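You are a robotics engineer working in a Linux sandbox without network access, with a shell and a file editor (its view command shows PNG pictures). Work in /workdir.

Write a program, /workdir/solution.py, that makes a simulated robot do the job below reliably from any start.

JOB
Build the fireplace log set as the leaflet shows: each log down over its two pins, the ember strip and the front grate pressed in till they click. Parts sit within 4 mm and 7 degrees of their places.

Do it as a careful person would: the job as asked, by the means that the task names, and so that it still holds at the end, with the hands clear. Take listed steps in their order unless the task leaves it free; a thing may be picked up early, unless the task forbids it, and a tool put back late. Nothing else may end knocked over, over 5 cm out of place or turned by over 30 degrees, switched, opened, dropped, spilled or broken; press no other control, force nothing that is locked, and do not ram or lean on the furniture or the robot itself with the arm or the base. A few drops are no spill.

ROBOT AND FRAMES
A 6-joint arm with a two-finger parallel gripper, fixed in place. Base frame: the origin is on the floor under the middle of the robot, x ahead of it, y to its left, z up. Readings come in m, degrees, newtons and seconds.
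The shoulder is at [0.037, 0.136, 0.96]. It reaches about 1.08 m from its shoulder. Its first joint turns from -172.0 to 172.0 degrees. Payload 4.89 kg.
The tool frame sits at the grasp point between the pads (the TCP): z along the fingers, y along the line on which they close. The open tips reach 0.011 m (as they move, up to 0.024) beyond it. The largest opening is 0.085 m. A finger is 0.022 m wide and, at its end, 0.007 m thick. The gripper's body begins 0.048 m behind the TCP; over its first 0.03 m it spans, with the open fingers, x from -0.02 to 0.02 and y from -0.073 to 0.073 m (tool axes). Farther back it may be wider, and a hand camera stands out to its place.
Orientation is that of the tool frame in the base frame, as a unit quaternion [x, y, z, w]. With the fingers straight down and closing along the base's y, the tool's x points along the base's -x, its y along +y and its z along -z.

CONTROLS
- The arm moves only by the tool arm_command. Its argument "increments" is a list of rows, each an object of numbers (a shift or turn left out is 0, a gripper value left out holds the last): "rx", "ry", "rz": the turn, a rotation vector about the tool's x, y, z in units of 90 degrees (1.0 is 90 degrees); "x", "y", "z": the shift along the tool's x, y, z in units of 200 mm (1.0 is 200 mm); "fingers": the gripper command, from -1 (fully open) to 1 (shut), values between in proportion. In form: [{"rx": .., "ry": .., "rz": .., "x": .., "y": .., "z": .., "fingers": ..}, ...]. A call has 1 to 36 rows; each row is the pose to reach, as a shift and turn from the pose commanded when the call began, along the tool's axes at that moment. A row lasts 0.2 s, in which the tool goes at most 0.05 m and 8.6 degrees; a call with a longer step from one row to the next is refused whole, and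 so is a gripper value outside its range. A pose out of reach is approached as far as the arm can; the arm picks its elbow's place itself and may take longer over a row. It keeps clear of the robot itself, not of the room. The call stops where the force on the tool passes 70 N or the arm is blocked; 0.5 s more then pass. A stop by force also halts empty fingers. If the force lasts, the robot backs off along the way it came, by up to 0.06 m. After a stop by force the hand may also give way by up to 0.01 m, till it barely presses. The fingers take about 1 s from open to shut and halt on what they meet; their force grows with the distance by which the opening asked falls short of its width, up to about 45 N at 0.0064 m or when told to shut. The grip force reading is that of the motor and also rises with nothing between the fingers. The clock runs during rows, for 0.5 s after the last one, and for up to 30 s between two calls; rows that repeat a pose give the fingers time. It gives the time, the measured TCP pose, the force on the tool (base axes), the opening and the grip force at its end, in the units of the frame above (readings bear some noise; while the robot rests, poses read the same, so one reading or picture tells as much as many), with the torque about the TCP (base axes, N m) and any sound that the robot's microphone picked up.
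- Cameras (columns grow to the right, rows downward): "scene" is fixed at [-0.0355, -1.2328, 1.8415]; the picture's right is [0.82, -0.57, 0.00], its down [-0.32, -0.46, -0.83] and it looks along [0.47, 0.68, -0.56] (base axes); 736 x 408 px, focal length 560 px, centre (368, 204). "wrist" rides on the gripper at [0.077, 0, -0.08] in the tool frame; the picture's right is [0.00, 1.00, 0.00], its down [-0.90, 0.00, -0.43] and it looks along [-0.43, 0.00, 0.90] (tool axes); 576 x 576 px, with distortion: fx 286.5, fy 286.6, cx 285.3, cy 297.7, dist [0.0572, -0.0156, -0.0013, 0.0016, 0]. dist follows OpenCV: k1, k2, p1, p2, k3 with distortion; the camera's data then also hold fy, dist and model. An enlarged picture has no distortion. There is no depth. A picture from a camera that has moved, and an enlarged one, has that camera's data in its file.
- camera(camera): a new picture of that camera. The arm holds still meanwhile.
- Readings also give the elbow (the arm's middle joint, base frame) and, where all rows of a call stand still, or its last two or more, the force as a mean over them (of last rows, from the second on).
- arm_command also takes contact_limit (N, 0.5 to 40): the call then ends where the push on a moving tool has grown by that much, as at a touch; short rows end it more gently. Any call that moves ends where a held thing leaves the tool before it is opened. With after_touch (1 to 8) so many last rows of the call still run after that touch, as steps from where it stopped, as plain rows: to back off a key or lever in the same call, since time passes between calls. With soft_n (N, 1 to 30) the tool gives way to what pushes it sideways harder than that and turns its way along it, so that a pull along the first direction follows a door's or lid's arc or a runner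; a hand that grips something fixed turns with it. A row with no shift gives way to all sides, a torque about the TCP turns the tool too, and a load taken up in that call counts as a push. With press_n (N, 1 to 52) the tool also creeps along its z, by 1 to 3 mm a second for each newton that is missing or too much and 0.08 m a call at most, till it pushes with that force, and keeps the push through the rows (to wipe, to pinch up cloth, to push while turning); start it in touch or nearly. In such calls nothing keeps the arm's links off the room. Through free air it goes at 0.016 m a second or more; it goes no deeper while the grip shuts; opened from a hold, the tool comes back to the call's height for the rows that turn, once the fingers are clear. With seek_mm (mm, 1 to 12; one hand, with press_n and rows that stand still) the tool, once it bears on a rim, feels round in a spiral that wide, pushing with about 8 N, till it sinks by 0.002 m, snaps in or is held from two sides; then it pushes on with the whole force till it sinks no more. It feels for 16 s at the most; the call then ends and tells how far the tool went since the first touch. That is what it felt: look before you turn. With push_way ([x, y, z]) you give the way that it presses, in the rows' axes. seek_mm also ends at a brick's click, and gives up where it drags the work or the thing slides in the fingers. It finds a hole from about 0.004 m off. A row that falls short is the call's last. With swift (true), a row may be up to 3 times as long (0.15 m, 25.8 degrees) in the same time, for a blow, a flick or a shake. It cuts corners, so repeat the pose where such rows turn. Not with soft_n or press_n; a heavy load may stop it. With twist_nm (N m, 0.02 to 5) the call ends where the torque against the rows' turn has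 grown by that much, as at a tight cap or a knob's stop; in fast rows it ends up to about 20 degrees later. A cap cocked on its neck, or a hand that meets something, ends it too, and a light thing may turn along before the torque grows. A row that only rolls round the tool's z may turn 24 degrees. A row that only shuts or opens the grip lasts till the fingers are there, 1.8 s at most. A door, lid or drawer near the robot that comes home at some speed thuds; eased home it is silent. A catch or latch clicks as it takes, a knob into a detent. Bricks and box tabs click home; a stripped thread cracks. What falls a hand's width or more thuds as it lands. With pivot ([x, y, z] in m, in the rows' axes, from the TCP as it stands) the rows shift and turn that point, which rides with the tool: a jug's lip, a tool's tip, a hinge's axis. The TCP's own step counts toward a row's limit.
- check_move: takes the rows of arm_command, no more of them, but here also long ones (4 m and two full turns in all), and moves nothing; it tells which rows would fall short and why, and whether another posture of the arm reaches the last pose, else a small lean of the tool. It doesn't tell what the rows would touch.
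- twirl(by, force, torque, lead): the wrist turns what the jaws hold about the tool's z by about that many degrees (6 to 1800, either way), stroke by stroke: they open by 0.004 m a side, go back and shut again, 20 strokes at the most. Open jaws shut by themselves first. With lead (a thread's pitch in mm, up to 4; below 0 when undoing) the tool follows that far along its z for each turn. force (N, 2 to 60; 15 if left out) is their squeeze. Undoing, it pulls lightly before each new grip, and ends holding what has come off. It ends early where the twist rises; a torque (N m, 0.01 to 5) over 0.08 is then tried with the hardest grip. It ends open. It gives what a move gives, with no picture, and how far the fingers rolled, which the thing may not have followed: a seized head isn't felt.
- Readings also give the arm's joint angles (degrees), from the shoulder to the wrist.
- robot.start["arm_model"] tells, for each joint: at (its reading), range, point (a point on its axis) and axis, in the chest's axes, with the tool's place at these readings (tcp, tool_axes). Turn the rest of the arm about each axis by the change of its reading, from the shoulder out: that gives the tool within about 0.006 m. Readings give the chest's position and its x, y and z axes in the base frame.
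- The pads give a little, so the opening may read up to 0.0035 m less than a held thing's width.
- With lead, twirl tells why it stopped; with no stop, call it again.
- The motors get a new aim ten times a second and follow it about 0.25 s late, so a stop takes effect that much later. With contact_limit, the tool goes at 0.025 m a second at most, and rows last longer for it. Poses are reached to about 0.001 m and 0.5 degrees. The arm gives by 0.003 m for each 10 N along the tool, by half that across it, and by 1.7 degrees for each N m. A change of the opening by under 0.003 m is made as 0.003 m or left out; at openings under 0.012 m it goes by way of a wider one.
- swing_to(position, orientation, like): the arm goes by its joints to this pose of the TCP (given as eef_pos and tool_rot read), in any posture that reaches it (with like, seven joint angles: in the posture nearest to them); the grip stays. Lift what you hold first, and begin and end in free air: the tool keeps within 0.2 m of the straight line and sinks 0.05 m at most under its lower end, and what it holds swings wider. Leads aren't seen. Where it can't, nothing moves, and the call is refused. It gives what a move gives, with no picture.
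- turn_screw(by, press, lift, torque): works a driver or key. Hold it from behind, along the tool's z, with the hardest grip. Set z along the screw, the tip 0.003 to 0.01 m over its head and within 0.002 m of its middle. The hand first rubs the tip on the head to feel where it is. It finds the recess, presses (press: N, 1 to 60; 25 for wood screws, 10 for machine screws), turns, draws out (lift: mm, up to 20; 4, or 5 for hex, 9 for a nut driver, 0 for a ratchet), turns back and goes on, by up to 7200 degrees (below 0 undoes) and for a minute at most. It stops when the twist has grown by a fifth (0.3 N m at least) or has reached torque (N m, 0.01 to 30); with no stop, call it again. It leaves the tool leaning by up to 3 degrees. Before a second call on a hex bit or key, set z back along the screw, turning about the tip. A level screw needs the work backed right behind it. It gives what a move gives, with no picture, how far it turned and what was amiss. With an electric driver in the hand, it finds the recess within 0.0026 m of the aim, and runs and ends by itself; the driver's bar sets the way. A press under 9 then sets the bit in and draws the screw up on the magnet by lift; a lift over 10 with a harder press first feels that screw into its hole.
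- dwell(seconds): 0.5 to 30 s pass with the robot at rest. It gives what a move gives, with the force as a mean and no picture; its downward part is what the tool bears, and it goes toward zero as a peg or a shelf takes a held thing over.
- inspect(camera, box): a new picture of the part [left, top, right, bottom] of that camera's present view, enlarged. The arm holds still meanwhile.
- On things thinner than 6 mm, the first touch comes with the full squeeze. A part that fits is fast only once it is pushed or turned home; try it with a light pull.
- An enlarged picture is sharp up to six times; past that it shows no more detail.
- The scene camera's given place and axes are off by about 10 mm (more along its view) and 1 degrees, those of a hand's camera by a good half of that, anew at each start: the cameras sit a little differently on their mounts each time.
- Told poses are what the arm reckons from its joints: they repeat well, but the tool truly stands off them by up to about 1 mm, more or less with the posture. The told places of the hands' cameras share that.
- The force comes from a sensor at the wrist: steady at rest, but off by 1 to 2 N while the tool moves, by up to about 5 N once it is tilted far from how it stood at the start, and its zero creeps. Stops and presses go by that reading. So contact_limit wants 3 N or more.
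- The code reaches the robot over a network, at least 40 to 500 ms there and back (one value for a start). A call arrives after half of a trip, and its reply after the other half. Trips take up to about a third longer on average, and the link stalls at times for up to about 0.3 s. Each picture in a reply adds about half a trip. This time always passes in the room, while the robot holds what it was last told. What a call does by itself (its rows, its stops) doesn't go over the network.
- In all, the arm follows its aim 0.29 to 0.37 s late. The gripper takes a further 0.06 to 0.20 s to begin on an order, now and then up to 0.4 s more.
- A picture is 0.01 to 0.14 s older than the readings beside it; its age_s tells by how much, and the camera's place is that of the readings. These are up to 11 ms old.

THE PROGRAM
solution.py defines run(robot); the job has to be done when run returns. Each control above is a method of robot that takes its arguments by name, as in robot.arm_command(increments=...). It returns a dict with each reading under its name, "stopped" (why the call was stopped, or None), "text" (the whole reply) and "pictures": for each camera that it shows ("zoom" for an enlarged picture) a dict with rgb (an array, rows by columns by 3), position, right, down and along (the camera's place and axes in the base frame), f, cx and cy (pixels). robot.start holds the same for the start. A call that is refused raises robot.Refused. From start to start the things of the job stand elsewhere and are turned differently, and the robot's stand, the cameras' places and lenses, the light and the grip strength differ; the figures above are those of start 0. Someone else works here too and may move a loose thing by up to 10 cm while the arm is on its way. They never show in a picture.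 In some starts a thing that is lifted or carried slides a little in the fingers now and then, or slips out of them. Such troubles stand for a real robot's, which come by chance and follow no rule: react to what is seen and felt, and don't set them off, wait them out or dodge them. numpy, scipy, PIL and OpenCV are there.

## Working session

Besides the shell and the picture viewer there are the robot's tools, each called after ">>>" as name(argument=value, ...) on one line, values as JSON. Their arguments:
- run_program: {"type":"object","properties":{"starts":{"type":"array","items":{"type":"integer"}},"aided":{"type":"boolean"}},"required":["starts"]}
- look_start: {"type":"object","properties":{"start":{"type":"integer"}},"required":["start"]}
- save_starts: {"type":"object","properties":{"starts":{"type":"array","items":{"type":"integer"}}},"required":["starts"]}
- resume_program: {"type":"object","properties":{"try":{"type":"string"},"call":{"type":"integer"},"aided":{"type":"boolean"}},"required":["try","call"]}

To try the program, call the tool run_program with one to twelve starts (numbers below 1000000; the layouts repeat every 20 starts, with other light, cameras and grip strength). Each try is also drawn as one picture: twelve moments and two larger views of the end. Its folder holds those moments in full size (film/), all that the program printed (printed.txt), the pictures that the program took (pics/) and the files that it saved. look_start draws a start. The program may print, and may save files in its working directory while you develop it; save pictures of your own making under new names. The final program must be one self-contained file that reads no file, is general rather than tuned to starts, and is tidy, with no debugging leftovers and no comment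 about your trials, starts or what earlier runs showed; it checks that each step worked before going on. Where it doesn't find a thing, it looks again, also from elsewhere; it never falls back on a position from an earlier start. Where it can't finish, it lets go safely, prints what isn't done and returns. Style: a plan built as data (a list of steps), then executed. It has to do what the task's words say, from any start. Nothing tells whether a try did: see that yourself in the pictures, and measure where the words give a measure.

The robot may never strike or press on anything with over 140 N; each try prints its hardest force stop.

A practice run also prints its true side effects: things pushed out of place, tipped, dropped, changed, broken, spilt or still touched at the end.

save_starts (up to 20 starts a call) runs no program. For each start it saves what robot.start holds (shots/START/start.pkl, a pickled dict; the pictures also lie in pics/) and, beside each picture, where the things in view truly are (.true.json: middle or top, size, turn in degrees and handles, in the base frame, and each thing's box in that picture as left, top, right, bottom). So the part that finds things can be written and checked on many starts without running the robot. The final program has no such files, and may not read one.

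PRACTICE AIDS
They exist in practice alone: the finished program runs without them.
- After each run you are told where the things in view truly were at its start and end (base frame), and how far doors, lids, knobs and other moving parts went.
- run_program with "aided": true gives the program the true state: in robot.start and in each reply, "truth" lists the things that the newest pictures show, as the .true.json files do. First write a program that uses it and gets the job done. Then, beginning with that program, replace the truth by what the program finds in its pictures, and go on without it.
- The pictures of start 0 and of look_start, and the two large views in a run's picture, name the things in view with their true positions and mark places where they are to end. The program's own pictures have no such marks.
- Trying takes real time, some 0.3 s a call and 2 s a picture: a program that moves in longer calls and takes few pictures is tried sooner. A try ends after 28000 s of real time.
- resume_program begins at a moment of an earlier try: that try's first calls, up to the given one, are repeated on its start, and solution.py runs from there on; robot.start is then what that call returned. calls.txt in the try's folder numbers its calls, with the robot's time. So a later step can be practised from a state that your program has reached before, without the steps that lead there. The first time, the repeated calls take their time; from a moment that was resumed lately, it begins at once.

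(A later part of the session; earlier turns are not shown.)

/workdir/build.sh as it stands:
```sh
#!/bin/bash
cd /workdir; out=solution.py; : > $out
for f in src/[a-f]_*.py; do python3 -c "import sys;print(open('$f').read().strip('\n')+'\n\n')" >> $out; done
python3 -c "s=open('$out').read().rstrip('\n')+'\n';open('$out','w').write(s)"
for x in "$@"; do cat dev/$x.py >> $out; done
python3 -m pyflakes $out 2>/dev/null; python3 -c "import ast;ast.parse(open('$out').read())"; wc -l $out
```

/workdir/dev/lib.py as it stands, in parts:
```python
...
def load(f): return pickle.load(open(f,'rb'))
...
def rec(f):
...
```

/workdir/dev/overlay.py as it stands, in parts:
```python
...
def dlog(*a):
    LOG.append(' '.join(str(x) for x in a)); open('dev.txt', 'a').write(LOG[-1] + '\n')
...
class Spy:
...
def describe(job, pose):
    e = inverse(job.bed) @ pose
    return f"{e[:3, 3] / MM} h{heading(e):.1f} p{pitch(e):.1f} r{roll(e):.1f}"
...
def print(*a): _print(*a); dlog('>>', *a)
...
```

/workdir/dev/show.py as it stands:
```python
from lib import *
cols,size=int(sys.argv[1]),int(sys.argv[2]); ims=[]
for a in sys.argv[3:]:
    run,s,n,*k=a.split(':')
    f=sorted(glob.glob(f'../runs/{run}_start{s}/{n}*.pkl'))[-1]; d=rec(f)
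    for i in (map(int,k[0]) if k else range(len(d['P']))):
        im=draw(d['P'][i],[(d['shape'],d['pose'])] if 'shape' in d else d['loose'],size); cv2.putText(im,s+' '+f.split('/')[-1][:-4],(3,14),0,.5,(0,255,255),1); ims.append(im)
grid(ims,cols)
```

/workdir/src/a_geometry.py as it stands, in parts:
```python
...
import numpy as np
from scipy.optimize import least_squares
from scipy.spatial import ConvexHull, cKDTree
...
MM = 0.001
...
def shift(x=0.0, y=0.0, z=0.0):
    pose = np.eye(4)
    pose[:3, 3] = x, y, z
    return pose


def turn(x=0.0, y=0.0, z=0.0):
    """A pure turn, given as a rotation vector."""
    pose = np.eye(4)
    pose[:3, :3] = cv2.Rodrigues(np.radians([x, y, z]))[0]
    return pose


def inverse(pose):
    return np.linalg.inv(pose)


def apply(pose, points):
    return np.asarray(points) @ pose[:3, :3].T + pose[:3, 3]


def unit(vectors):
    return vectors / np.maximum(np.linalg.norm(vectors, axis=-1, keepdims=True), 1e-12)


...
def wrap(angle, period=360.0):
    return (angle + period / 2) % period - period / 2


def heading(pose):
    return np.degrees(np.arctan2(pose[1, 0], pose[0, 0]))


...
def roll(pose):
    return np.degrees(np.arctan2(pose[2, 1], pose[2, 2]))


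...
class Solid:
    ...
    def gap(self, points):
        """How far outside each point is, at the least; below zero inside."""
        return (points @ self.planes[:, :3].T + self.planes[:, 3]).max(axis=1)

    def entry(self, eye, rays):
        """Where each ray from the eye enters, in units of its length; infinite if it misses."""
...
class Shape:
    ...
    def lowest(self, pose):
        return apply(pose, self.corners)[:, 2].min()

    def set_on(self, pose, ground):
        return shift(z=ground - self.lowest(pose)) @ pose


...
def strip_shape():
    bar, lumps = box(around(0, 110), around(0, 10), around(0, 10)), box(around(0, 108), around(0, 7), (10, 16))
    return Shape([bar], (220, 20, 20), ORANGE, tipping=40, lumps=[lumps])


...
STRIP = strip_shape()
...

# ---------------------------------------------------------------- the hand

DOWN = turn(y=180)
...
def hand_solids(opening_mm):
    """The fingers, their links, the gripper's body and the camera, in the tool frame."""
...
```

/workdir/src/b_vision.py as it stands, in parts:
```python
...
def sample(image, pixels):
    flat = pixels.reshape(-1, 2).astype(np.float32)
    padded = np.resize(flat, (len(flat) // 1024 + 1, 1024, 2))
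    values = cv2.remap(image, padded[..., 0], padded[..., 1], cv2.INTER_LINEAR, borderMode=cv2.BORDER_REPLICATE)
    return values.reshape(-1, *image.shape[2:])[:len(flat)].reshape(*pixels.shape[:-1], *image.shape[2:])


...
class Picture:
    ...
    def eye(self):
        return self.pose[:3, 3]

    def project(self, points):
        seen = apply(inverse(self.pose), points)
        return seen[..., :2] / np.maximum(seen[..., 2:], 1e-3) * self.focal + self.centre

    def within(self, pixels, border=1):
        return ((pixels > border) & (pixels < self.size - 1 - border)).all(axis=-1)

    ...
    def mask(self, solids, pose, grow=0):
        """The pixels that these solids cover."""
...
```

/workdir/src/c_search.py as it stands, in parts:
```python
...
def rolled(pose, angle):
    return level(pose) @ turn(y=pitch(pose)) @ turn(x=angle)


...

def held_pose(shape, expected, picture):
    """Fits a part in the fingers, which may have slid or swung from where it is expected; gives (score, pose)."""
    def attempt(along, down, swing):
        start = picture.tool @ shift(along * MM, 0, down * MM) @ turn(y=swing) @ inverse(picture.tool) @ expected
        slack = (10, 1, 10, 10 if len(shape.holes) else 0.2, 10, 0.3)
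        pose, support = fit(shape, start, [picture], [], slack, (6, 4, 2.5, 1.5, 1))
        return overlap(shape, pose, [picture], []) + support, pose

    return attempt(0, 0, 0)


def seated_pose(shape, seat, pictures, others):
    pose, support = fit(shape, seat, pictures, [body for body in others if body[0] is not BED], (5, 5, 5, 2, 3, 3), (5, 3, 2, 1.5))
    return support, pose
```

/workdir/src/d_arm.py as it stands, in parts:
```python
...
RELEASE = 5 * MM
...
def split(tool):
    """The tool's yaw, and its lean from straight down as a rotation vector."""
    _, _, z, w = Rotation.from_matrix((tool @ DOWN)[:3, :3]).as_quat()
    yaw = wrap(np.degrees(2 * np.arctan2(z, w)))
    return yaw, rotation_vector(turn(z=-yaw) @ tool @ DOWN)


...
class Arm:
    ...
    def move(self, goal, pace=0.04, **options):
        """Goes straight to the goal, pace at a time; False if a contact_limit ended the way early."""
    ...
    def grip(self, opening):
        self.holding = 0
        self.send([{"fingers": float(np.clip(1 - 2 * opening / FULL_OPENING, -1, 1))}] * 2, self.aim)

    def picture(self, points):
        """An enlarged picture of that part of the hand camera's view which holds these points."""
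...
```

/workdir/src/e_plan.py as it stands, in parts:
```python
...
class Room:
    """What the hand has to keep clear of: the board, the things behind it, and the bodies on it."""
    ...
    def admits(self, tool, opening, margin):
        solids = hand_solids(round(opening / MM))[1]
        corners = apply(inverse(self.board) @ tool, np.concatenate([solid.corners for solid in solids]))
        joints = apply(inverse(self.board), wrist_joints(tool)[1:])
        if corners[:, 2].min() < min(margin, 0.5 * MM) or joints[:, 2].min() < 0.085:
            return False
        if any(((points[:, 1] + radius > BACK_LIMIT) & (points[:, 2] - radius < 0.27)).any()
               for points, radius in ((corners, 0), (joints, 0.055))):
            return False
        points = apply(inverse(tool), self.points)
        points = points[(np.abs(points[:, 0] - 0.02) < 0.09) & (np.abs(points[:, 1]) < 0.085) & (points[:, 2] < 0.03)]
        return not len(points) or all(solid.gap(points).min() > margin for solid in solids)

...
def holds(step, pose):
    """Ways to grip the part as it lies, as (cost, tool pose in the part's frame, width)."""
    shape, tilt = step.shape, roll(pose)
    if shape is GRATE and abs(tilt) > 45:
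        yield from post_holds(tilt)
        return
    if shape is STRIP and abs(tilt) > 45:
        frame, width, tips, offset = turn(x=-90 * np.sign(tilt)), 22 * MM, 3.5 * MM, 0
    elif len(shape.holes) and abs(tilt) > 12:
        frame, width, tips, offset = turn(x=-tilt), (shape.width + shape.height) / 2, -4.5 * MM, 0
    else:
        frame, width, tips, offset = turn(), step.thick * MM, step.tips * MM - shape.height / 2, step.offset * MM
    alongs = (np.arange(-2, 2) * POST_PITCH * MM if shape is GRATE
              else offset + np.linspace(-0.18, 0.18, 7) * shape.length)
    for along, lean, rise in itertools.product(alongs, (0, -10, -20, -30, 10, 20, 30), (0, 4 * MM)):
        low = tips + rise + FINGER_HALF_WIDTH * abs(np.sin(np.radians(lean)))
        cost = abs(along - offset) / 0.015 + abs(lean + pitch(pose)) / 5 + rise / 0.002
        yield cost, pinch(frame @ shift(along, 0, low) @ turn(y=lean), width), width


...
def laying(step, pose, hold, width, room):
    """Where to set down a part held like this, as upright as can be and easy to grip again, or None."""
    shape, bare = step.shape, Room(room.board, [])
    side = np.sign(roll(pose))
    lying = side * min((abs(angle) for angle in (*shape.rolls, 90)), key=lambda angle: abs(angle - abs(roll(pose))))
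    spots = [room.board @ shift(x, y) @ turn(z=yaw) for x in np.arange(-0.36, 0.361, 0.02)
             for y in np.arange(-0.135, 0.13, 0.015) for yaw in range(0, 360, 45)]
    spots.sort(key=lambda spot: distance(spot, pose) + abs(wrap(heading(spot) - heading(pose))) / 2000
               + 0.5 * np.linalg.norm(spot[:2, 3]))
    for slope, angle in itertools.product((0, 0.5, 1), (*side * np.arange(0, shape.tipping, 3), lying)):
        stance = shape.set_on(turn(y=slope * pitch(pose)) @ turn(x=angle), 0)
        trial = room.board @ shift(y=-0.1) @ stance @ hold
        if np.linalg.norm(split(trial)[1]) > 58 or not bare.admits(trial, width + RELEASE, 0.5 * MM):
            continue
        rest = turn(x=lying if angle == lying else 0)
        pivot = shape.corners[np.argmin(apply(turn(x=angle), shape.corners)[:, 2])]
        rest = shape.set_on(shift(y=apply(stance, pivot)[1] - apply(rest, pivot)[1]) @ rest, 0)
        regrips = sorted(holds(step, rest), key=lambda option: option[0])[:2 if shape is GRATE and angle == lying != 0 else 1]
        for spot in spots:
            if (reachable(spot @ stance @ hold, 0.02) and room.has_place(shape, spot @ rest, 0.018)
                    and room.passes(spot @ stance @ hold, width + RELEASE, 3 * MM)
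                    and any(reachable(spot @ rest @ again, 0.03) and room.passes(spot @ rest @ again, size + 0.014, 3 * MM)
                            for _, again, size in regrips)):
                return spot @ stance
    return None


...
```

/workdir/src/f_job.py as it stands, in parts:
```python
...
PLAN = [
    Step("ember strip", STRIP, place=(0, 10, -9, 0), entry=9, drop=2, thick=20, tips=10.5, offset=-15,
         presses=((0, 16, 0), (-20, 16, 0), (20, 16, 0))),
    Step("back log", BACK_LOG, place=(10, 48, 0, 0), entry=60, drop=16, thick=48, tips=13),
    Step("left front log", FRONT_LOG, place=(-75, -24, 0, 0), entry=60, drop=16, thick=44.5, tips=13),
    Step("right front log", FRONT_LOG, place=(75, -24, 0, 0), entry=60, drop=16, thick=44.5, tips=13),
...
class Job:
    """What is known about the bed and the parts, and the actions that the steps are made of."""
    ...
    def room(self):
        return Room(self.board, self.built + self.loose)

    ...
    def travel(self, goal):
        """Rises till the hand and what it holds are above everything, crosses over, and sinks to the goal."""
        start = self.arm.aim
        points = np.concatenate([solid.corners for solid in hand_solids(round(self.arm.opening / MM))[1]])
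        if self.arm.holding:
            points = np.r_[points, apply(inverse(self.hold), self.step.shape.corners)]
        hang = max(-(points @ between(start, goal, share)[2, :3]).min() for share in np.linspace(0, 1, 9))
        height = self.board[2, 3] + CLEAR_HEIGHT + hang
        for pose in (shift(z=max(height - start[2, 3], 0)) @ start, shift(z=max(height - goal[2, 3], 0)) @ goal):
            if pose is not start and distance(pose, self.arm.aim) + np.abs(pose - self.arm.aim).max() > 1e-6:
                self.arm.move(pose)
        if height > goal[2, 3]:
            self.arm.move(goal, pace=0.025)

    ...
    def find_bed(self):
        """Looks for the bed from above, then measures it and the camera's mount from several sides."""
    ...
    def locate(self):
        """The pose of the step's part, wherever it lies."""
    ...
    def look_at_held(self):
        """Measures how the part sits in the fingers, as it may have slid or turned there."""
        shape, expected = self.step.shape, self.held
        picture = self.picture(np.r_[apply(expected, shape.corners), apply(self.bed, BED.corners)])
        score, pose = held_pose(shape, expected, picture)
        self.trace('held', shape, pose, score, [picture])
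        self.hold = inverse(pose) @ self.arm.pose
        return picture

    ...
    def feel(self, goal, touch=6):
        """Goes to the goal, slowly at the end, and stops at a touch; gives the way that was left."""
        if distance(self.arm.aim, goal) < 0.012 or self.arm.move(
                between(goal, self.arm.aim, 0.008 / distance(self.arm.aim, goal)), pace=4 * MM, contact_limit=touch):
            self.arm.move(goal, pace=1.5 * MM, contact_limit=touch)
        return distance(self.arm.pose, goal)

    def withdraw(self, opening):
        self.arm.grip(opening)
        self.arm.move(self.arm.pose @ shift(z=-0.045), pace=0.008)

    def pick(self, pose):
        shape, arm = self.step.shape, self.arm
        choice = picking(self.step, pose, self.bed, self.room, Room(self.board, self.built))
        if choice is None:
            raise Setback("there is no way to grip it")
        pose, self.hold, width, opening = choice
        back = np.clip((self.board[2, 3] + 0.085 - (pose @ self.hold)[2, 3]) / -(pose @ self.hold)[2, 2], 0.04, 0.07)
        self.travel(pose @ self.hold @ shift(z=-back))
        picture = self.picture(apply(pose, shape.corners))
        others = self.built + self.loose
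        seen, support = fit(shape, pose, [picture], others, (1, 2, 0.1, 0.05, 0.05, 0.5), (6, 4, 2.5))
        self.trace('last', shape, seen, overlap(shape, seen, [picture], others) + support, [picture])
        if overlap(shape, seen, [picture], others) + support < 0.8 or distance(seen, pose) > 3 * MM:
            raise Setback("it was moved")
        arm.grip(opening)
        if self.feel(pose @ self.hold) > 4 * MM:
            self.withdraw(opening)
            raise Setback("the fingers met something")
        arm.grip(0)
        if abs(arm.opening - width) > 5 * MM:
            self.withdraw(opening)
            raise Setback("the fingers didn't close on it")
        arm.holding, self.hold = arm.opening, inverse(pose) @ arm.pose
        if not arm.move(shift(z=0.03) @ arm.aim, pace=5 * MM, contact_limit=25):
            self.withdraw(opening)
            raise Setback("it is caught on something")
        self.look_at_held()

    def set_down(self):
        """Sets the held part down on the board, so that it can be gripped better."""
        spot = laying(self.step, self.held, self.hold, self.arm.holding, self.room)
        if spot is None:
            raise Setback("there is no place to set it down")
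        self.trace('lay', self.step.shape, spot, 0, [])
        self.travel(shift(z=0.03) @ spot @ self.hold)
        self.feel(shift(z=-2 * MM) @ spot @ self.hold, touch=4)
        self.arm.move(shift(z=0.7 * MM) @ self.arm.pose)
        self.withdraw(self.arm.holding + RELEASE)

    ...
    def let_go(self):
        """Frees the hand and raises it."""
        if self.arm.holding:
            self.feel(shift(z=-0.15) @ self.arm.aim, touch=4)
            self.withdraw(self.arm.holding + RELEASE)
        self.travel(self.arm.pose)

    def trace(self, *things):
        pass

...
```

```bash
cd /workdir/dev && cat > t14.py <<'E'
from lib import *
import collections
def detail(picture, scale):
    """Fine differences in brightness"""
    tone = np.log(picture.rgb.mean(axis=2) + 0.05)
    s = scale * picture.focal / 0.12
    return cv2.GaussianBlur(tone, (0, 0), s) - cv2.GaussianBlur(tone, (0, 0), 3 * s)
def surface(shape, pose, picture, step=5):
    inside = picture.mask(shape.solids, pose) & ~picture.mask(picture.hand, picture.tool, 8)
    px = np.argwhere(inside[::step, ::step])[:, ::-1] * step
    back = inverse(pose) @ picture.pose
    rays = np.c_[(px - picture.centre) / picture.focal, np.ones(len(px))] @ back[:3, :3].T
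    depth = np.min([s.entry(back[:3, 3], rays) for s in shape.solids], axis=0)
    ok = np.isfinite(depth)
    return apply(inverse(picture.tool) @ pose, back[:3, 3] + rays[ok] * depth[ok, None])
def agreement(points, a, b, scale):
    ref = sample(detail(a, scale), a.project(apply(a.tool, points)))
    D = detail(b, scale); hand = b.mask(b.hand, b.tool, 8).astype(np.float32)
    def f(slide):
        px = b.project(apply(b.tool @ shift(slide[0]*MM, 0, slide[1]*MM) @ turn(y=slide[2]), points))
        ok = b.within(px) & (sample(hand, px) < .5)
        if ok.sum() < 30: return 0
        return np.corrcoef(ref[ok], sample(D, px[ok]))[0, 1] * np.sqrt(ok.mean())
    return f
if __name__=='__main__':
  from scipy.optimize import minimize
  seen=collections.Counter()
  for dname in sorted(glob.glob('../runs/014_start*')):
    fs=sorted(glob.glob(dname+'/*.pkl'))
    for i in range(1,len(fs)-1):
        if not(fs[i-1].endswith('last.pkl') and fs[i].endswith('held.pkl') and fs[i+1].endswith('held.pkl')): continue
        n=load(fs[i])['name']; seen[n]+=1
        if seen[n]>7: continue
        A,B=rec(fs[i]),rec(fs[i+1]); a,b=A['P'][0],B['P'][0]
        pts=surface(A['shape'],A['expected'],a); out=''
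        for scale in (0.6*MM,1.2*MM):
            t0=time.time(); f=agreement(pts,a,b,scale)
            S=np.array(list(itertools.product(range(-30,31,3),(0,3,6,9),range(-15,16,3)))); v=np.array([f(s) for s in S])
            far=(np.abs(S)>3).any(axis=1); k=np.argmax(v*far)
            r=minimize(lambda s:-f(s),[0,0,0],method='Nelder-Mead',options=dict(initial_simplex=np.r_[[[0,0,0]],np.eye(3)],xatol=.05,fatol=1e-3))
            out+=f' | {f((0,0,0)):.2f} opt {-r.fun:.2f} {np.round(r.x,1)} x3 {f((3,0,0)):.2f} z3 {f((0,3,0)):.2f} far {v[k]:.2f} {S[k]}'
        print(dname[-2:],fs[i][-12:-9],n[:9],len(pts),out,'%.1f'%(time.time()-t0))
E
python3 t14.py | sort -k3,4 | sed 's/  */ /g'
```

```text
60 084 back log 3049 | 0.90 opt 0.91 [-0. 0.3 -0.1] x3 0.40 z3 0.52 far 0.60 [0 6 3] | 0.93 opt 0.93 [-0.1 0.2 -0.1] x3 0.49 z3 0.75 far 0.76 [-3 6 -3] 0.3
62 083 back log 3412 | 0.75 opt 0.76 [-0.1 0.2 -0.1] x3 0.25 z3 0.47 far 0.60 [0 6 3] | 0.82 opt 0.83 [-0.2 0.5 -0.4] x3 0.35 z3 0.69 far 0.73 [0 6 3] 0.4
63 084 back log 2732 | 0.90 opt 0.91 [-0.1 0.1 -0.1] x3 0.35 z3 0.54 far 0.65 [0 6 3] | 0.92 opt 0.93 [-0. 0.1 -0.2] x3 0.50 z3 0.79 far 0.77 [0 6 3] 0.3
64 106 back log 3515 | 0.85 opt 0.86 [-0. 0.2 -0.1] x3 0.30 z3 0.60 far 0.59 [0 6 3] | 0.91 opt 0.91 [0.1 0. 0.2] x3 0.37 z3 0.79 far 0.76 [0 6 3] 0.4
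65 081 back log 3443 | 0.85 opt 0.85 [ 0. 0. -0.] x3 0.18 z3 0.48 far 0.57 [0 6 3] | 0.88 opt 0.89 [-0.1 0.7 -0.2] x3 0.32 z3 0.71 far 0.69 [0 6 3] 0.4
66 082 back log 3543 | 0.75 opt 0.76 [ 0. 0.1 -0.3] x3 0.31 z3 0.49 far 0.56 [0 6 3] | 0.78 opt 0.80 [-0. 0.2 -0.8] x3 0.34 z3 0.70 far 0.69 [0 6 3] 0.4
67 080 back log 3597 | 0.80 opt 0.80 [ 0. 0.2 -0.2] x3 0.25 z3 0.56 far 0.57 [0 6 3] | 0.83 opt 0.84 [ 0.3 -0.1 -0.1] x3 0.37 z3 0.74 far 0.70 [0 6 3] 0.4
62 190 birch log 1441 | 0.91 opt 0.91 [-0.4 0.6 -0.5] x3 0.11 z3 0.19 far 0.60 [0 9 9] | 0.92 opt 0.92 [ 0.1 0. -0.1] x3 0.41 z3 0.62 far 0.71 [-3 6 -3] 0.2
63 254 birch log 1800 | 0.88 opt 0.89 [-0.7 1.1 -0.9] x3 0.12 z3 0.29 far 0.64 [-6 9 -6] | 0.90 opt 0.90 [ 0.2 -0.1 0. ] x3 0.43 z3 0.67 far 0.79 [-3 6 -3] 0.3
64 211 birch log 1426 | 0.83 opt 0.84 [-0.4 0.8 -0.7] x3 0.05 z3 0.15 far 0.65 [-3 6 -6] | 0.88 opt 0.89 [ 0.6 -0.9 0.7] x3 0.34 z3 0.59 far 0.77 [-3 6 -6] 0.2
65 187 birch log 1447 | 0.85 opt 0.86 [-0.4 0.9 -0.7] x3 0.05 z3 0.19 far 0.69 [-3 6 -6] | 0.90 opt 0.92 [ 1. -1.3 1.1] x3 0.35 z3 0.61 far 0.80 [-3 6 -6] 0.3
66 189 birch log 1432 | 0.87 opt 0.87 [-0.1 0.1 -0.1] x3 0.13 z3 0.06 far 0.54 [0 9 9] | 0.88 opt 0.89 [-0.4 0.5 -0.4] x3 0.42 z3 0.51 far 0.69 [-6 9 -6] 0.2
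67 186 birch log 2129 | 0.77 opt 0.79 [-0.2 0.5 -0.2] x3 -0.02 z3 0.19 far 0.44 [-3 6 -3] | 0.82 opt 0.84 [-0.8 1.3 -0.8] x3 0.19 z3 0.64 far 0.68 [-3 6 -3] 0.3
62 223 charred l 1974 | 0.85 opt 0.86 [-0.1 0.3 -0.1] x3 0.14 z3 0.42 far 0.52 [-3 6 -3] | 0.87 opt 0.88 [-0.2 0.6 -0.5] x3 0.17 z3 0.68 far 0.72 [-3 6 -3] 0.3
63 287 charred l 1612 | 0.89 opt 0.90 [ 0. -0.1 0.1] x3 0.12 z3 0.48 far 0.64 [-3 6 -3] | 0.90 opt 0.90 [-0.1 0.3 -0.3] x3 0.27 z3 0.71 far 0.79 [-3 6 -3] 0.3
64 244 charred l 2044 | 0.87 opt 0.87 [-0.1 0.1 -0.1] x3 0.08 z3 0.42 far 0.52 [-3 6 -3] | 0.90 opt 0.90 [-0.2 0.3 -0.3] x3 0.07 z3 0.68 far 0.71 [-3 6 -3] 0.3
65 220 charred l 1974 | 0.89 opt 0.89 [-0. 0.1 -0. ] x3 0.09 z3 0.42 far 0.47 [-3 6 -3] | 0.90 opt 0.91 [-0.1 0.4 -0.4] x3 0.15 z3 0.70 far 0.70 [-3 6 -3] 0.3
66 222 charred l 2105 | 0.80 opt 0.80 [-0.1 0.2 -0.2] x3 0.12 z3 0.25 far 0.52 [-6 9 -6] | 0.82 opt 0.83 [-0.2 0.3 -0.6] x3 0.22 z3 0.56 far 0.63 [-3 6 -6] 0.3
67 219 charred l 2099 | 0.85 opt 0.85 [-0.1 0.1 -0.1] x3 0.09 z3 0.34 far 0.42 [-3 6 -6] | 0.84 opt 0.85 [-0.2 0.4 -0.5] x3 0.06 z3 0.60 far 0.64 [-3 6 -3] 0.3
60 036 ember str 809 | 0.78 opt 0.79 [-0.2 0.3 -0.1] x3 0.16 z3 0.14 far 0.49 [-6 9 -3] | 0.81 opt 0.82 [-0.3 0.7 -0.3] x3 0.44 z3 0.49 far 0.64 [-3 6 -3] 0.2
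62 036 ember str 991 | 0.75 opt 0.75 [-0.1 0.2 -0.1] x3 0.05 z3 0.12 far 0.44 [-3 6 -3] | 0.79 opt 0.80 [-0.2 0.6 -0.3] x3 0.35 z3 0.46 far 0.57 [-3 6 -3] 0.2
63 036 ember str 750 | 0.78 opt 0.78 [ 0.2 -0.4 0.1] x3 0.10 z3 0.18 far 0.50 [-3 6 -3] | 0.79 opt 0.79 [-0.2 0.5 -0.2] x3 0.37 z3 0.50 far 0.61 [-3 6 -3] 0.2
64 060 ember str 1127 | 0.75 opt 0.76 [ 0. -0.4 0.2] x3 0.04 z3 0.06 far 0.44 [-3 6 -3] | 0.79 opt 0.79 [-0.1 0.3 -0.2] x3 0.33 z3 0.41 far 0.56 [-3 6 -3] 0.2
65 036 ember str 1082 | 0.74 opt 0.74 [-0.1 0.1 -0. ] x3 0.03 z3 0.08 far 0.40 [-3 6 -3] | 0.77 opt 0.77 [-0.1 0.4 -0.2] x3 0.33 z3 0.44 far 0.53 [-3 6 -3] 0.2
66 036 ember str 1036 | 0.75 opt 0.76 [ 0.1 -0.5 0.3] x3 0.09 z3 0.07 far 0.41 [-3 6 -3] | 0.80 opt 0.80 [-0.1 0.2 -0.1] x3 0.36 z3 0.44 far 0.59 [-3 6 -3] 0.2
67 036 ember str 1148 | 0.66 opt 0.69 [-0.2 0.3 -0.2] x3 0.03 z3 0.08 far 0.39 [-3 6 -3] | 0.75 opt 0.77 [-0.2 0.5 -0.4] x3 0.30 z3 0.43 far 0.54 [-3 6 -3] 0.2
62 256 front gra 645 | 0.62 opt 0.66 [ 1.4 -1.4 0.6] x3 0.55 z3 0.40 far 0.57 [-6 3 0] | 0.56 opt 0.58 [ 0. -0.7 0.5] x3 0.47 z3 0.38 far 0.53 [-6 3 0] 0.2
62 299 front gra 589 | 0.58 opt 0.61 [-0.3 -0.5 0.5] x3 0.47 z3 0.31 far 0.48 [-6 0 3] | 0.71 opt 0.72 [-0.3 -1.4 1. ] x3 0.56 z3 0.54 far 0.60 [-6 0 3] 0.2
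62 341 front gra 624 | 0.61 opt 0.66 [-0. -0.9 0.6] x3 0.49 z3 0.36 far 0.54 [-6 3 0] | 0.62 opt 0.65 [-0.1 -1.8 1.3] x3 0.48 z3 0.46 far 0.54 [-6 0 3] 0.2
62 383 front gra 589 | 0.53 opt 0.59 [-0.1 -0.9 0.7] x3 0.48 z3 0.25 far 0.48 [-6 3 0] | 0.63 opt 0.69 [-0.2 -2.5 1.8] x3 0.53 z3 0.47 far 0.56 [-6 0 3] 0.2
62 437 front gra 568 | 0.65 opt 0.71 [-0.2 -1.2 0.8] x3 0.55 z3 0.40 far 0.59 [-6 3 0] | 0.66 opt 0.69 [-0.1 -2. 1.4] x3 0.52 z3 0.49 far 0.55 [-6 0 3] 0.2
62 514 front gra 599 | 0.53 opt 0.58 [ 1.5 -2.5 1.1] x3 0.43 z3 0.26 far 0.45 [-6 0 3] | 0.66 opt 0.68 [-0.3 -1.8 1.1] x3 0.51 z3 0.47 far 0.54 [-6 3 0] 0.2
63 320 front gra 574 | 0.32 opt 0.35 [ 0.3 -1.9 1.8] x3 0.19 z3 0.17 far 0.38 [ -3 9 -12] | 0.44 opt 0.45 [ 0.4 -1.5 1. ] x3 0.34 z3 0.34 far 0.50 [-6 3 0] 0.2
60 119 front log 2741 | 0.82 opt 0.82 [ 0. -0.1 -0. ] x3 -0.05 z3 0.26 far 0.51 [-3 3 -6] | 0.83 opt 0.84 [-0.2 0.2 -0.4] x3 0.20 z3 0.60 far 0.74 [-3 3 -6] 0.3
60 155 front log 1388 | 0.82 opt 0.82 [-0.1 0.3 -0.1] x3 -0.03 z3 0.26 far 0.50 [ 3 6 12] | 0.85 opt 0.85 [-0.2 0.3 -0.2] x3 0.24 z3 0.63 far 0.71 [-3 3 -6] 0.2
62 118 front log 2873 | 0.78 opt 0.78 [-0.1 0.2 -0.1] x3 -0.02 z3 0.22 far 0.44 [3 3 9] | 0.84 opt 0.85 [-0.1 0.4 -0.2] x3 0.21 z3 0.60 far 0.65 [-3 3 -6] 0.3
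62 154 front log 1565 | 0.86 opt 0.86 [-0.1 0.3 -0.1] x3 -0.05 z3 0.20 far 0.52 [ 3 6 12] | 0.86 opt 0.87 [-0.4 0.6 -0.6] x3 0.17 z3 0.61 far 0.65 [-3 3 -6] 0.2
63 120 front log 2482 | 0.82 opt 0.82 [-0.1 0.3 -0.3] x3 0.05 z3 0.36 far 0.51 [-3 6 -6] | 0.86 opt 0.86 [-0.3 0.7 -0.4] x3 0.34 z3 0.68 far 0.74 [-3 6 -3] 0.3
63 155 front log 1364 | 0.87 opt 0.87 [-0. 0.1 -0.2] x3 0.00 z3 0.36 far 0.55 [-3 6 -6] | 0.88 opt 0.88 [-0.1 0.2 -0.2] x3 0.25 z3 0.67 far 0.73 [-3 6 -3] 0.3
64 141 front log 3205 | 0.77 opt 0.79 [-0.3 0.5 -0.5] x3 -0.01 z3 0.23 far 0.46 [ 6 3 15] | 0.84 opt 0.85 [-0.4 0.8 -0.8] x3 0.14 z3 0.62 far 0.55 [0 6 6] 0.3
```

```bash
cd /workdir && python3 - <<'E'
import re
def sub(f,a,b,n=1):
    s=open(f).read(); assert a in s,(f,a[:50]); open(f,'w').write(s.replace(a,b,n))
# --- in-hand tracking
s=open('src/c_search.py').read()
i=s.index('def held_pose'); j=s.index('def seated_pose')
s=s[:i]+s[j:]
s=s.rstrip('\n')+'''


# ---------------------------------------------------------------- watching a part in the fingers

GRAINS = (1.3 * MM, 0.6 * MM)
SLIDES = list(itertools.product(range(-36, 37, 3), range(-3, 13, 3), range(-21, 22, 3), [0]))


def texture(picture, grain):
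    """The picture's pattern of light and dark at about this size, as seen on a held part."""
    tone, blur = np.log(picture.rgb.mean(axis=2) + 0.05), grain * picture.focal / 0.12
    return cv2.GaussianBlur(tone, (0, 0), blur) - cv2.GaussianBlur(tone, (0, 0), 3 * blur)


class Imprint:
    """The surface of a part as it looked when it was gripped, by which any later slide is measured."""

    def __init__(self, shape, pose, picture):
        shown = picture.mask(shape.solids, pose) & ~picture.mask(picture.hand, picture.tool, 8)
        pixels = np.argwhere(shown[::5, ::5])[:, ::-1] * 5
        camera = inverse(pose) @ picture.pose
        rays = np.c_[(pixels - picture.centre) / picture.focal, np.ones(len(pixels))] @ camera[:3, :3].T
        depth = np.min([solid.entry(camera[:3, 3], rays) for solid in shape.solids], axis=0)
        hit = np.isfinite(depth)
        self.points = camera[:3, 3] + rays[hit] * depth[hit, None]
        self.patterns = [sample(texture(picture, grain), pixels[hit]) for grain in GRAINS]
        self.in_tool = inverse(picture.tool) @ pose

    def slid(self, slide):
        """The part's pose in the tool frame after it went along, down, swung and rolled."""
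        along, down, swing, spin = slide
        return shift(along * MM, 0, down * MM) @ turn(y=swing) @ self.in_tool @ turn(x=spin)

    def find(self, picture):
        """How well the surface is recognised in this picture, from 0 to 1, and the part's pose in the tool frame."""
        textures = [texture(picture, grain) for grain in GRAINS]
        hand = picture.mask(picture.hand, picture.tool, 8).astype(np.float32)

        def mismatch(slide, fine):
            pixels = picture.project(apply(picture.tool @ self.slid(slide), self.points))
            seen = picture.within(pixels) & (sample(hand, pixels) < 0.5)
            if seen.sum() < 50:
                return 0.0
            agreement = np.corrcoef(self.patterns[fine][seen], sample(textures[fine], pixels[seen]))[0, 1]
            return -agreement * seen.mean() ** 0.3

        def refine(start):
            simplex = np.r_[[start], start + 1.5 * np.eye(4)]
            return minimize(mismatch, start, (1,), "Nelder-Mead", options=dict(initial_simplex=simplex, xatol=0.05, fatol=1e-3))

        still = -mismatch(np.zeros(4), 1)
        starts = [(0, 0, 0, 0), *sorted(SLIDES, key=lambda slide: mismatch(slide, 0))[:6]]
        best = min((refine(np.array(start, float)) for start in starts), key=lambda result: result.fun)
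        return (-best.fun, self.slid(best.x)) if -best.fun > still + 0.08 else (still, self.in_tool)
'''
open('src/c_search.py','w').write(s)
sub('src/a_geometry.py','import least_squares','import least_squares, minimize')
sub('src/a_geometry.py','ORANGE, tipping=40','ORANGE, tipping=43')
sub('src/e_plan.py','turn(x=-90 * np.sign(tilt)), 22 * MM, 3.5 * MM, 0','shift(z=3 * MM) @ turn(x=-90 * np.sign(tilt)), 25.5 * MM, -1 * MM, 0')
sub('src/e_plan.py','''        if np.linalg.norm(split(trial)[1]) > 58 or not bare.admits(trial, width + RELEASE, 0.5 * MM):
            continue
''','''        lift = max(room.board[2, 3] + 0.6 * MM - apply(trial, hand_corners(width + RELEASE))[:, 2].min(), 0)
        if np.linalg.norm(split(trial)[1]) > 58 or lift > (3 * MM if angle else 0):
            continue
        stance = shift(z=lift) @ stance
''')
sub('src/e_plan.py','''    shape, bare = step.shape, Room(room.board, [])
    side = np.sign(roll(pose))
''','''    shape, side = step.shape, np.sign(roll(pose))
''')
sub('src/e_plan.py','np.arange(0, shape.tipping, 3)','np.arange(0, shape.tipping, 2)')
sub('src/e_plan.py','''        solids = hand_solids(round(opening / MM))[1]
        corners = apply(inverse(self.board) @ tool, np.concatenate([solid.corners for solid in solids]))
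''','''        corners = apply(inverse(self.board) @ tool, hand_corners(opening))
''')
sub('src/e_plan.py','''        return not len(points) or all(solid.gap(points).min() > margin for solid in solids)''','''        return not len(points) or all(solid.gap(points).min() > margin for solid in hand_solids(round(opening / MM))[1])''')
sub('src/a_geometry.py','''# ---------------------------------------------------------------- the hand
''','''# ---------------------------------------------------------------- the hand
''')
s=open('src/a_geometry.py').read().rstrip('\n')+'''


def hand_corners(opening):
    return np.concatenate([solid.corners for solid in hand_solids(round(opening / MM))[1]])
'''
open('src/a_geometry.py','w').write(s)
sub('src/f_job.py','np.concatenate([solid.corners for solid in hand_solids(round(self.arm.opening / MM))[1]])','hand_corners(self.arm.opening)')
sub('src/f_job.py','''        score, pose = held_pose(shape, expected, picture)
        self.trace('held', shape, pose, score, [picture])
        self.hold = inverse(pose) @ self.arm.pose
''','''        score, in_tool = self.imprint.find(picture)
        self.trace('held', shape, self.arm.pose @ in_tool, score, [picture])
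        self.hold = inverse(in_tool)
''')
sub('src/f_job.py','''        arm.holding, self.hold = arm.opening, inverse(pose) @ arm.pose
''','''        arm.holding, self.hold = arm.opening, inverse(pose) @ arm.pose
        picture = self.picture(apply(pose, shape.corners))
        self.imprint = Imprint(shape, pose, picture)
        self.trace('grasp', shape, pose, 0, [picture])
''')
sub('src/f_job.py','self.feel(shift(z=-2 * MM) @ spot @ self.hold, touch=4)','self.feel(shift(z=-5 * MM) @ spot @ self.hold, touch=4)')
E
cat > dev/exp2.py <<'E'


def run(robot):
    job = Job(Spy(robot)); a = job.arm
    job.find_bed(); job.step = step = PLAN[0]
    pose = job.locate()
    global holds
    base = holds
    def stance_set(spot, lift, mode):
        job.travel(shift(z=0.03) @ spot @ job.hold)
        job.feel(shift(z=-5 * MM) @ spot @ job.hold, touch=4)
        dlog('   down', describe(job, job.held), 'low', round((STRIP.lowest(job.held) - job.board[2, 3]) / MM, 1), 'hand', round((apply(a.pose, hand_corners(a.opening))[:, 2].min() - job.board[2, 3]) / MM, 1), a.force, round(a.opening / MM, 1))
        if lift: a.move(shift(z=lift * MM) @ a.pose)
        a.grip(a.holding + (RELEASE if mode != 'small' else 3.2 * MM))
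        dlog('   open', a.force)
        if mode == 'side':
            way = -a.pose[:3, 2] * (1, 1, 0); a.move(shift(*unit(way) * .025) @ shift(z=2 * MM) @ a.pose, pace=.004)
        a.move(a.pose @ shift(z=-0.045), pace=0.008)
    for tips, lift, mode in [(-1, .7, 'axis'), (-1, 0, 'small'), (-2.5, .7, 'axis'), (0.5, .7, 'axis'), (-1, .7, 'side'), (-2.5, 0, 'side')]:
        def holds(step, pose):
            for c, h, w in base(step, pose):
                yield c, (h @ shift(z=(-1 - tips) * MM) if abs(roll(pose)) > 45 else h), w
        try:
            if abs(roll(pose)) < 45:
                job.pick(pose)
                s = STRIP.set_on(job.bed @ shift(0, -.115) @ turn(z=0 if abs(wrap(heading(job.held) - heading(job.bed))) < 90 else 180), 0)
                sp = [STRIP.set_on(s @ turn(x=k), job.board[2, 3] + 2 * MM) for k in (56, -56)]
                sp = max(sp, key=lambda p: (p @ job.hold)[0, 2])
                job.travel(shift(z=0.03) @ sp @ job.hold); job.feel(sp @ job.hold); job.withdraw(a.holding + RELEASE); a.grip(.085)
                pose = job.locate()
            job.pick(pose)
            spot = laying(step, job.held, job.hold, a.holding, job.room)
            dlog('   lay', describe(job, spot))
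            stance_set(spot, lift, mode); a.grip(.085)
            pose = job.locate()
            print(tips, lift, mode, 'lay', round(roll(spot)), '->', round(roll(pose)))
        except Setback as e:
            print(tips, e); job.let_go(); a.grip(.085); pose = job.locate()
E
./build.sh overlay exp2
```

```text
1382 solution.py
```

>>> run_program(starts=[72,73], aided=true)

```text
start 72: the program ran to its end; ended at 242 s after 110 calls; force stops 0; side effects: none; picture: runs/015_start72/film.png
truly, at the start (base frame, m): log bed middle [0.831, -0.172, 0.79], turned -87.0 degrees; back log middle [0.814, 0.177, 0.77], turned 3.0 degrees; front log middle [0.743, 0.089, 0.77], turned 3.0 degrees; front log middle [0.899, 0.086, 0.77], turned 3.0 degrees; birch log middle [0.871, -0.386, 0.764], turned 3.0 degrees; charred log middle [0.815, -0.458, 0.764], turned 3.0 degrees; ember strip middle [0.726, -0.168, 0.76], turned -86.0 degrees; front grate middle [0.848, -0.527, 0.776], turned 3.0 degrees
truly, at the end (base frame, m): log bed middle [0.831, -0.172, 0.79], turned -87.0 degrees; back log middle [0.814, 0.177, 0.77], turned 3.0 degrees; front log middle [0.743, 0.089, 0.77], turned 3.0 degrees; front log middle [0.899, 0.086, 0.77], turned 3.0 degrees; birch log middle [0.871, -0.386, 0.764], turned 3.0 degrees; charred log middle [0.815, -0.458, 0.764], turned 3.0 degrees; ember strip middle [0.736, -0.168, 0.76], turned -87.0 degrees; front grate middle [0.848, -0.527, 0.776], turned 3.0 degrees; plywood board middle [0.831, -0.172, 0.746], turned -87.0 degrees
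-1 it slipped out of the fingers
-1 there is no way to grip it
-2.5 there is no way to grip it
0.5 there is no way to grip it
-1 there is no way to grip it
-2.5 there is no way to grip it

start 73: the program ran to its end; ended at 478 s after 207 calls; force stops 0; side effects: none; picture: runs/015_start73/film.png
truly, at the start (base frame, m): log bed middle [0.764, -0.103, 0.79], turned -89.0 degrees; back log middle [0.756, 0.247, 0.77], turned 1.0 degrees; front log middle [0.683, 0.16, 0.77], turned 1.0 degrees; front log middle [0.838, 0.154, 0.77], turned 1.0 degrees; birch log middle [0.798, -0.317, 0.764], turned 1.0 degrees; charred log middle [0.74, -0.389, 0.764], turned 1.0 degrees; ember strip middle [0.636, -0.08, 0.76], turned -77.0 degrees; front grate middle [0.772, -0.458, 0.776], turned 1.0 degrees
truly, at the end (base frame, m): log bed middle [0.764, -0.103, 0.79], turned -89.0 degrees; back log middle [0.756, 0.247, 0.77], turned 1.0 degrees; front log middle [0.683, 0.16, 0.77], turned 1.0 degrees; front log middle [0.838, 0.154, 0.77], turned 1.0 degrees; birch log middle [0.798, -0.317, 0.764], turned 1.0 degrees; charred log middle [0.74, -0.389, 0.764], turned 1.0 degrees; ember strip middle [0.655, -0.085, 0.76], turned 92.0 degrees; front grate middle [0.772, -0.458, 0.776], turned 1.0 degrees; plywood board middle [0.764, -0.103, 0.746], turned -89.0 degrees
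-1 0.7 axis lay 36 -> -90
-1 0 small lay -38 -> -90
-2.5 0.7 axis lay -34 -> -90
0.5 0.7 axis lay -42 -> -90
-1 0.7 side lay -38 -> -90
-2.5 0 side lay -38 -> -90
```

```bash
cd /workdir && grep -v "survey\| bed \|last" runs/015_start73/dev.txt | cut -c1-200; grep -v "survey\| bed \|last" runs/015_start72/dev.txt | head -12| cut -c1-200; cd dev; python3 show.py 3 500 015:73:035 015:73:037 015:73:027:1 015:72:035 015:72:037 015:72:027:1
```

```text
26 58s examine ember strip 1.78 [ -25.7 -125.   -10. ] h12.2 p0.0 r90.0  | err [-0.9 -1.6 -0.6] 0.4 tilt 90
34 76s grasp ember strip 0.00 [ -25.7 -125.   -10. ] h12.2 p0.0 r90.0  | err [ 0.1 -1.6 -0.6] 0.4 tilt 90
36 80s held ember strip 0.95 [ -26.3 -124.2   20.4] h12.2 p0.1 r89.9 slid [-0. -0.  0.] [-0.1  0.1 -0.1] w26.0 | err [-0.1 -0.9 -0.2] 0.4 tilt 90
   lay [ -20.  -120.    -3.1] h180.0 p-0.0 r36.0
   down [ -19.8 -119.5   -4.7] h179.9 p0.1 r36.0 low 1.1 hand 0.8 [ 0.   2.6 -0.4] 26.0
   open [0.9 2.4 0.9]
57 131s examine ember strip 1.78 [ -18.4 -110.5   -9.9] h-0.2 p0.0 r-90.0  | err [-0.3 -1.7 -0.5] -0.0 tilt 90
>> -1 0.7 axis lay 36 -> -90
65 149s grasp ember strip 0.00 [ -18.4 -110.5   -9.9] h-0.2 p0.0 r-90.0  | err [-0.3 -1.7 -0.5] -0.0 tilt 90
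67 153s held ember strip 0.94 [ -18.4 -110.7   20.3] h-0.1 p0.1 r-90.1 slid [-0. -0. -0.] [-0.1 -0.1  0.1] w26.0 | err [-0.5 -1.7 -0.3] 0.1 tilt 90
   lay [ -20.  -120.    -3.3] h-0.0 p0.0 r-38.0
   down [ -20.  -119.4   -5.2] h0.2 p0.2 r-37.9 low 0.3 hand 0.3 [-0.2  2.6 -0.7] 26.0
   open [0.3 2.8 0.9]
86 197s examine ember strip 1.78 [ -20.  -109.6   -9.9] h0.2 p0.0 r-90.0  | err [ 0.5 -2.1 -0.5] 0.4 tilt 90
>> -1 0 small lay -38 -> -90
94 216s grasp ember strip 0.00 [ -20.  -109.6   -9.9] h0.2 p0.0 r-90.0  | err [ 0.5 -2.1 -0.5] 0.4 tilt 90
96 220s held ember strip 0.95 [ -20.4 -109.8   19.9] h0.2 p0.1 r-90.1 slid [ 0. -0. -0.] [-0.  -0.2  0. ] w26.0 | err [ 0.4 -1.7 -0.7] 0.4 tilt 90
   lay [ -20.  -120.    -3.5] h-0.0 p0.0 r-34.0
   down [ -20.2 -120.    -5. ] h0.2 p-0.0 r-34.1 low 1.0 hand 0.9 [-0.3  3.6 -0.1] 26.0
   open [0.9 3.4 0.6]
116 267s examine ember strip 1.79 [ -20.1 -109.6   -9.9] h0.1 p0.0 r-90.0  | err [ 0.6 -2.1 -0.5] 0.3 tilt 90
>> -2.5 0.7 axis lay -34 -> -90
124 286s grasp ember strip 0.00 [ -20.1 -109.6   -9.9] h0.1 p0.0 r-90.0  | err [-0.4 -2.1 -1.5] 0.3 tilt 93
126 289s held ember strip 0.93 [ -20.  -110.1   18.5] h0.2 p-0.4 r-99.1 slid [ 0.1  1.1 -0.1] [-9.1 -0.  -0.4] w24.0 | err [-1.  -2.1 -0.6] -0.6 tilt 98
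   lay [ -20.  -120.    -5.9] h-0.0 p0.0 r-42.0
   down [ -19.7 -119.9   -6.3] h0.1 p-0.0 r-41.9 low -0.5 hand 2.9 [ 0.2  3.5 -0.5] 23.6
   open [ 0.3  3.4 -0.1]
146 336s examine ember strip 1.78 [ -19.8 -109.8   -9.9] h0.4 p0.0 r-90.0  | err [ 0.4 -1.3 -0.5] -0.4 tilt 90
>> 0.5 0.7 axis lay -42 -> -90
154 355s grasp ember strip 0.00 [ -19.8 -109.8   -9.9] h0.4 p0.0 r-90.0  | err [ 0.4 -1.3 -0.5] -0.4 tilt 90
156 359s held ember strip 0.93 [ -19.1 -109.4   20.4] h0.4 p0.1 r-90.0 slid [-0. -0. -0.] [-0.1 -0.   0. ] w26.0 | err [-0.2 -2.  -1.2] -0.4 tilt 90
   lay [ -20.  -120.    -3.1] h-0.0 p0.0 r-38.0
   down [ -20.5 -119.4   -5. ] h-0.0 p0.1 r-38.0 low 0.8 hand 0.4 [ 0.3  3.4 -0.6] 26.0
   open [1.1 2.9 0.8]
177 407s examine ember strip 1.78 [ -20.6 -110.5   -9.9] h-0.0 p0.0 r-90.0  | err [ 0.6 -1.6 -0.5] 0.2 tilt 90
>> -1 0.7 side lay -38 -> -90
185 426s grasp ember strip 0.00 [ -20.6 -110.5   -9.9] h-0.0 p0.0 r-90.0  | err [-0.4 -1.6 -0.5] 0.2 tilt 90
187 429s held ember strip 0.94 [ -20.1 -110.7   19.8] h0.0 p-0.0 r-90.0 slid [ 0. -0. -0.] [-0.  -0.  -0.1] w26.0 | err [-0.6 -1.1 -0.8] 0.2 tilt 90
   lay [ -20.  -120.    -3.2] h-0.0 p0.0 r-38.0
   down [ -20.2 -119.9   -5.1] h0.2 p0.1 r-38.0 low 0.7 hand 0.4 [ 0.2  3.3 -0.1] 26.0
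   open [1.4 3.1 0.6]
207 477s examine ember strip 1.78 [ -19.8 -111.3   -9.9] h0.2 p0.0 r-90.0  | err [-0.2 -1.4 -0.5] -0.6 tilt 90
>> -2.5 0 side lay -38 -> -90
26 58s examine ember strip 1.78 [  -8.1 -102.3  -10. ] h0.8 p-0.0 r90.0  | err [-0.7 -1.  -0.5] -0.5 tilt 90
34 77s grasp ember strip 0.00 [  -8.1 -102.3  -10. ] h0.8 p-0.0 r90.0  | err [ 0.3 -1.  -0.5] -0.5 tilt 90
36 80s held ember strip 0.93 [  -7.8 -102.3   19.5] h0.8 p-0.1 r90.0 slid [-0.  0. -0.] [ 0.1 -0.  -0. ] w25.9 | err [ 0.3 -0.3 -0. ] -0.5 tilt 90
   lay [ -20.  -120.    -4.8] h180.0 p0.0 r34.0
   call 37 83.5 ['heard: thud', 'stopped in row 4: the held thing left the tool; the commanded pose is now the measured one']
>> -1 it slipped out of the fingers
50 112s examine ember strip 1.76 [ -7.7 -96.8  -9.9] h0.6 p-0.0 r-90.0  | err [ 0.8 -0.7 -0.5] 0.3 tilt 90
>> -1 there is no way to grip it
62 137s examine ember strip 1.75 [ -7.6 -96.9  -9.9] h0.6 p-0.0 r-90.0  | err [ 0.7 -0.8 -0.5] 0.3 tilt 90
>> -2.5 there is no way to grip it
74 163s examine ember strip 1.76 [ -7.7 -96.8  -9.9] h0.6 p-0.0 r-90.0  | err [ 0.8 -0.7 -0.5] 0.3 tilt 90
>> 0.5 there is no way to grip itTraceback (most recent call last):
  File "/workdir/dev/show.py", line 5, in <module>
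    f=sorted(glob.glob(f'../runs/{run}_start{s}/{n}*.pkl'))[-1]; d=rec(f)
      ~~~~~~~~~~~~~~~~~~~~~~~~~~~~~~~~~~~~~~~~~~~~~~~~~~~~~^^^^
IndexError: list index out of range
```

View /workdir/pics/m.png

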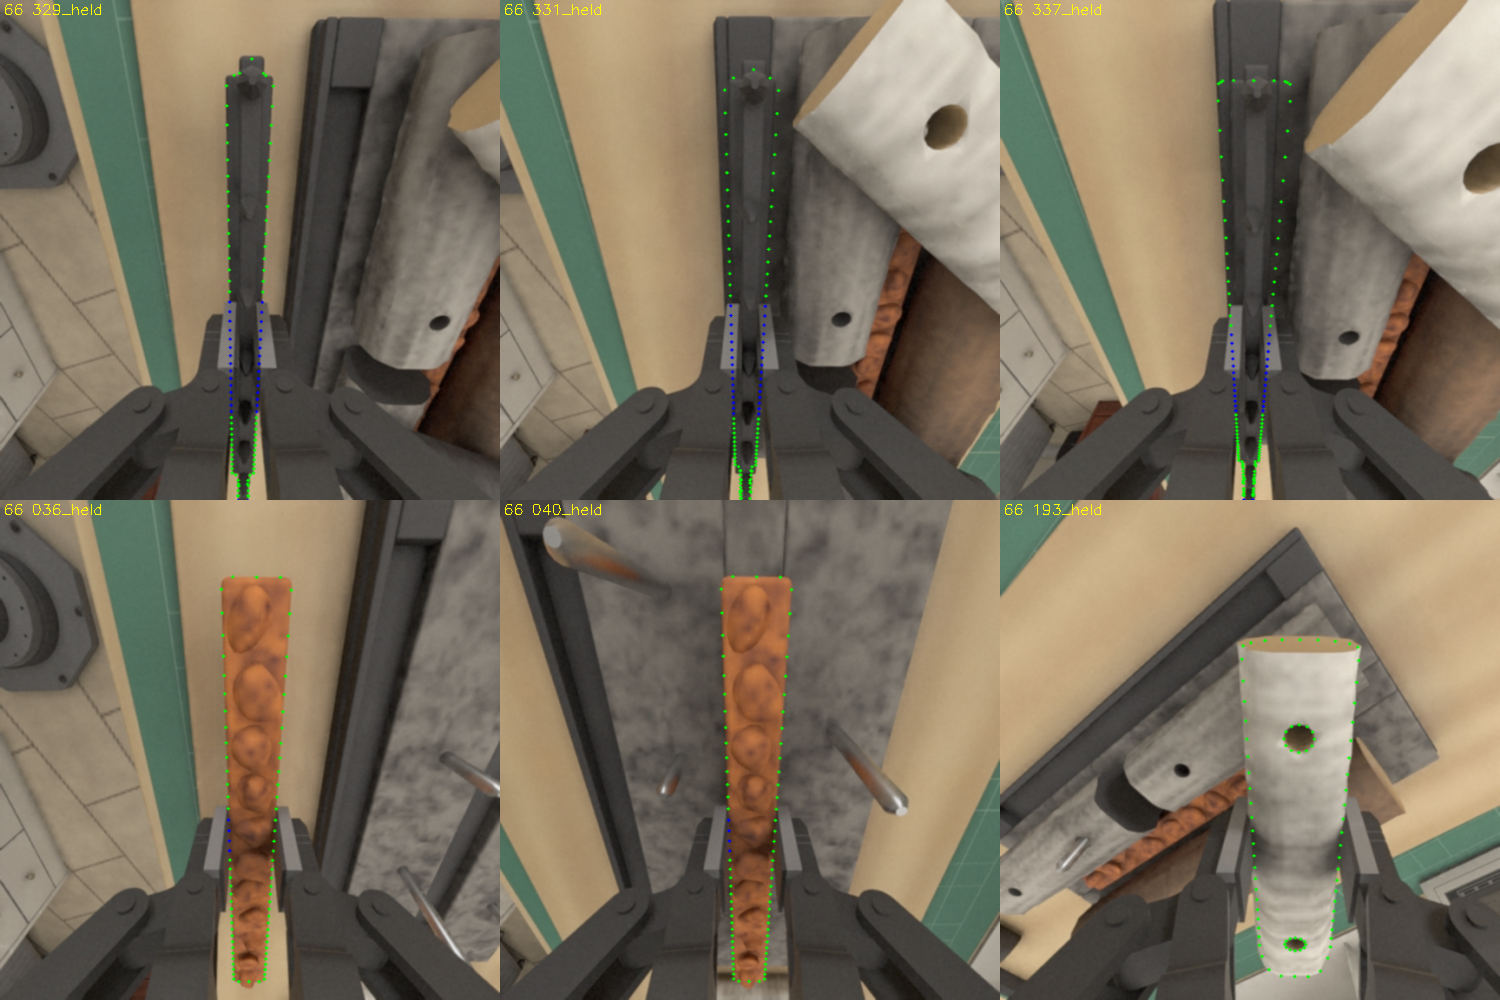

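```bash
cd /workdir && python3 - <<'E'
def sub(f,a,b,n=1):
    s=open(f).read(); assert a in s,(f,a[:50]); open(f,'w').write(s.replace(a,b,n))
sub('src/e_plan.py','''        lift = max(room.board[2, 3] + 0.6 * MM - apply(trial, hand_corners(width + RELEASE))[:, 2].min(), 0)
        if np.linalg.norm(split(trial)[1]) > 58 or lift > (3 * MM if angle else 0):
            continue
        stance = shift(z=lift) @ stance
''','''        if np.linalg.norm(split(trial)[1]) > 58 or not Room(room.board, []).admits(trial, width + RELEASE, 0.5 * MM):
            continue
''')
sub('src/e_plan.py','shift(z=3 * MM) @ turn(x=-90 * np.sign(tilt)), 25.5 * MM, -1 * MM, 0','shift(0, np.sign(tilt) * (10 - 14 * np.sin(np.radians(PHI))) * MM, (14 * np.cos(np.radians(PHI)) - 10) * MM) @ turn(x=-(90 - PHI) * np.sign(tilt)), 28 * MM, TIPS * MM, 0')
s=open('dev/exp2.py').read()
s=s.replace("global holds\n    base = holds","global PHI, TIPS")
i=s.index("    for tips, lift"); j=s.index("        try:")
s=s[:i]+"    for PHI, TIPS, lift, mode in [(22, -3.5, .7, 'axis'), (22, -3.5, 0, 'axis'), (27, -3, 0, 'axis'), (16, -4, 0, 'axis'), (22, -5, 0, 'axis'), (22, -2.5, 0, 'axis')]:\n        tips = PHI, TIPS\n"+s[j:]
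open('dev/exp2.py','w').write(s)
E
./build.sh overlay exp2
```

```text
1377 solution.py
```

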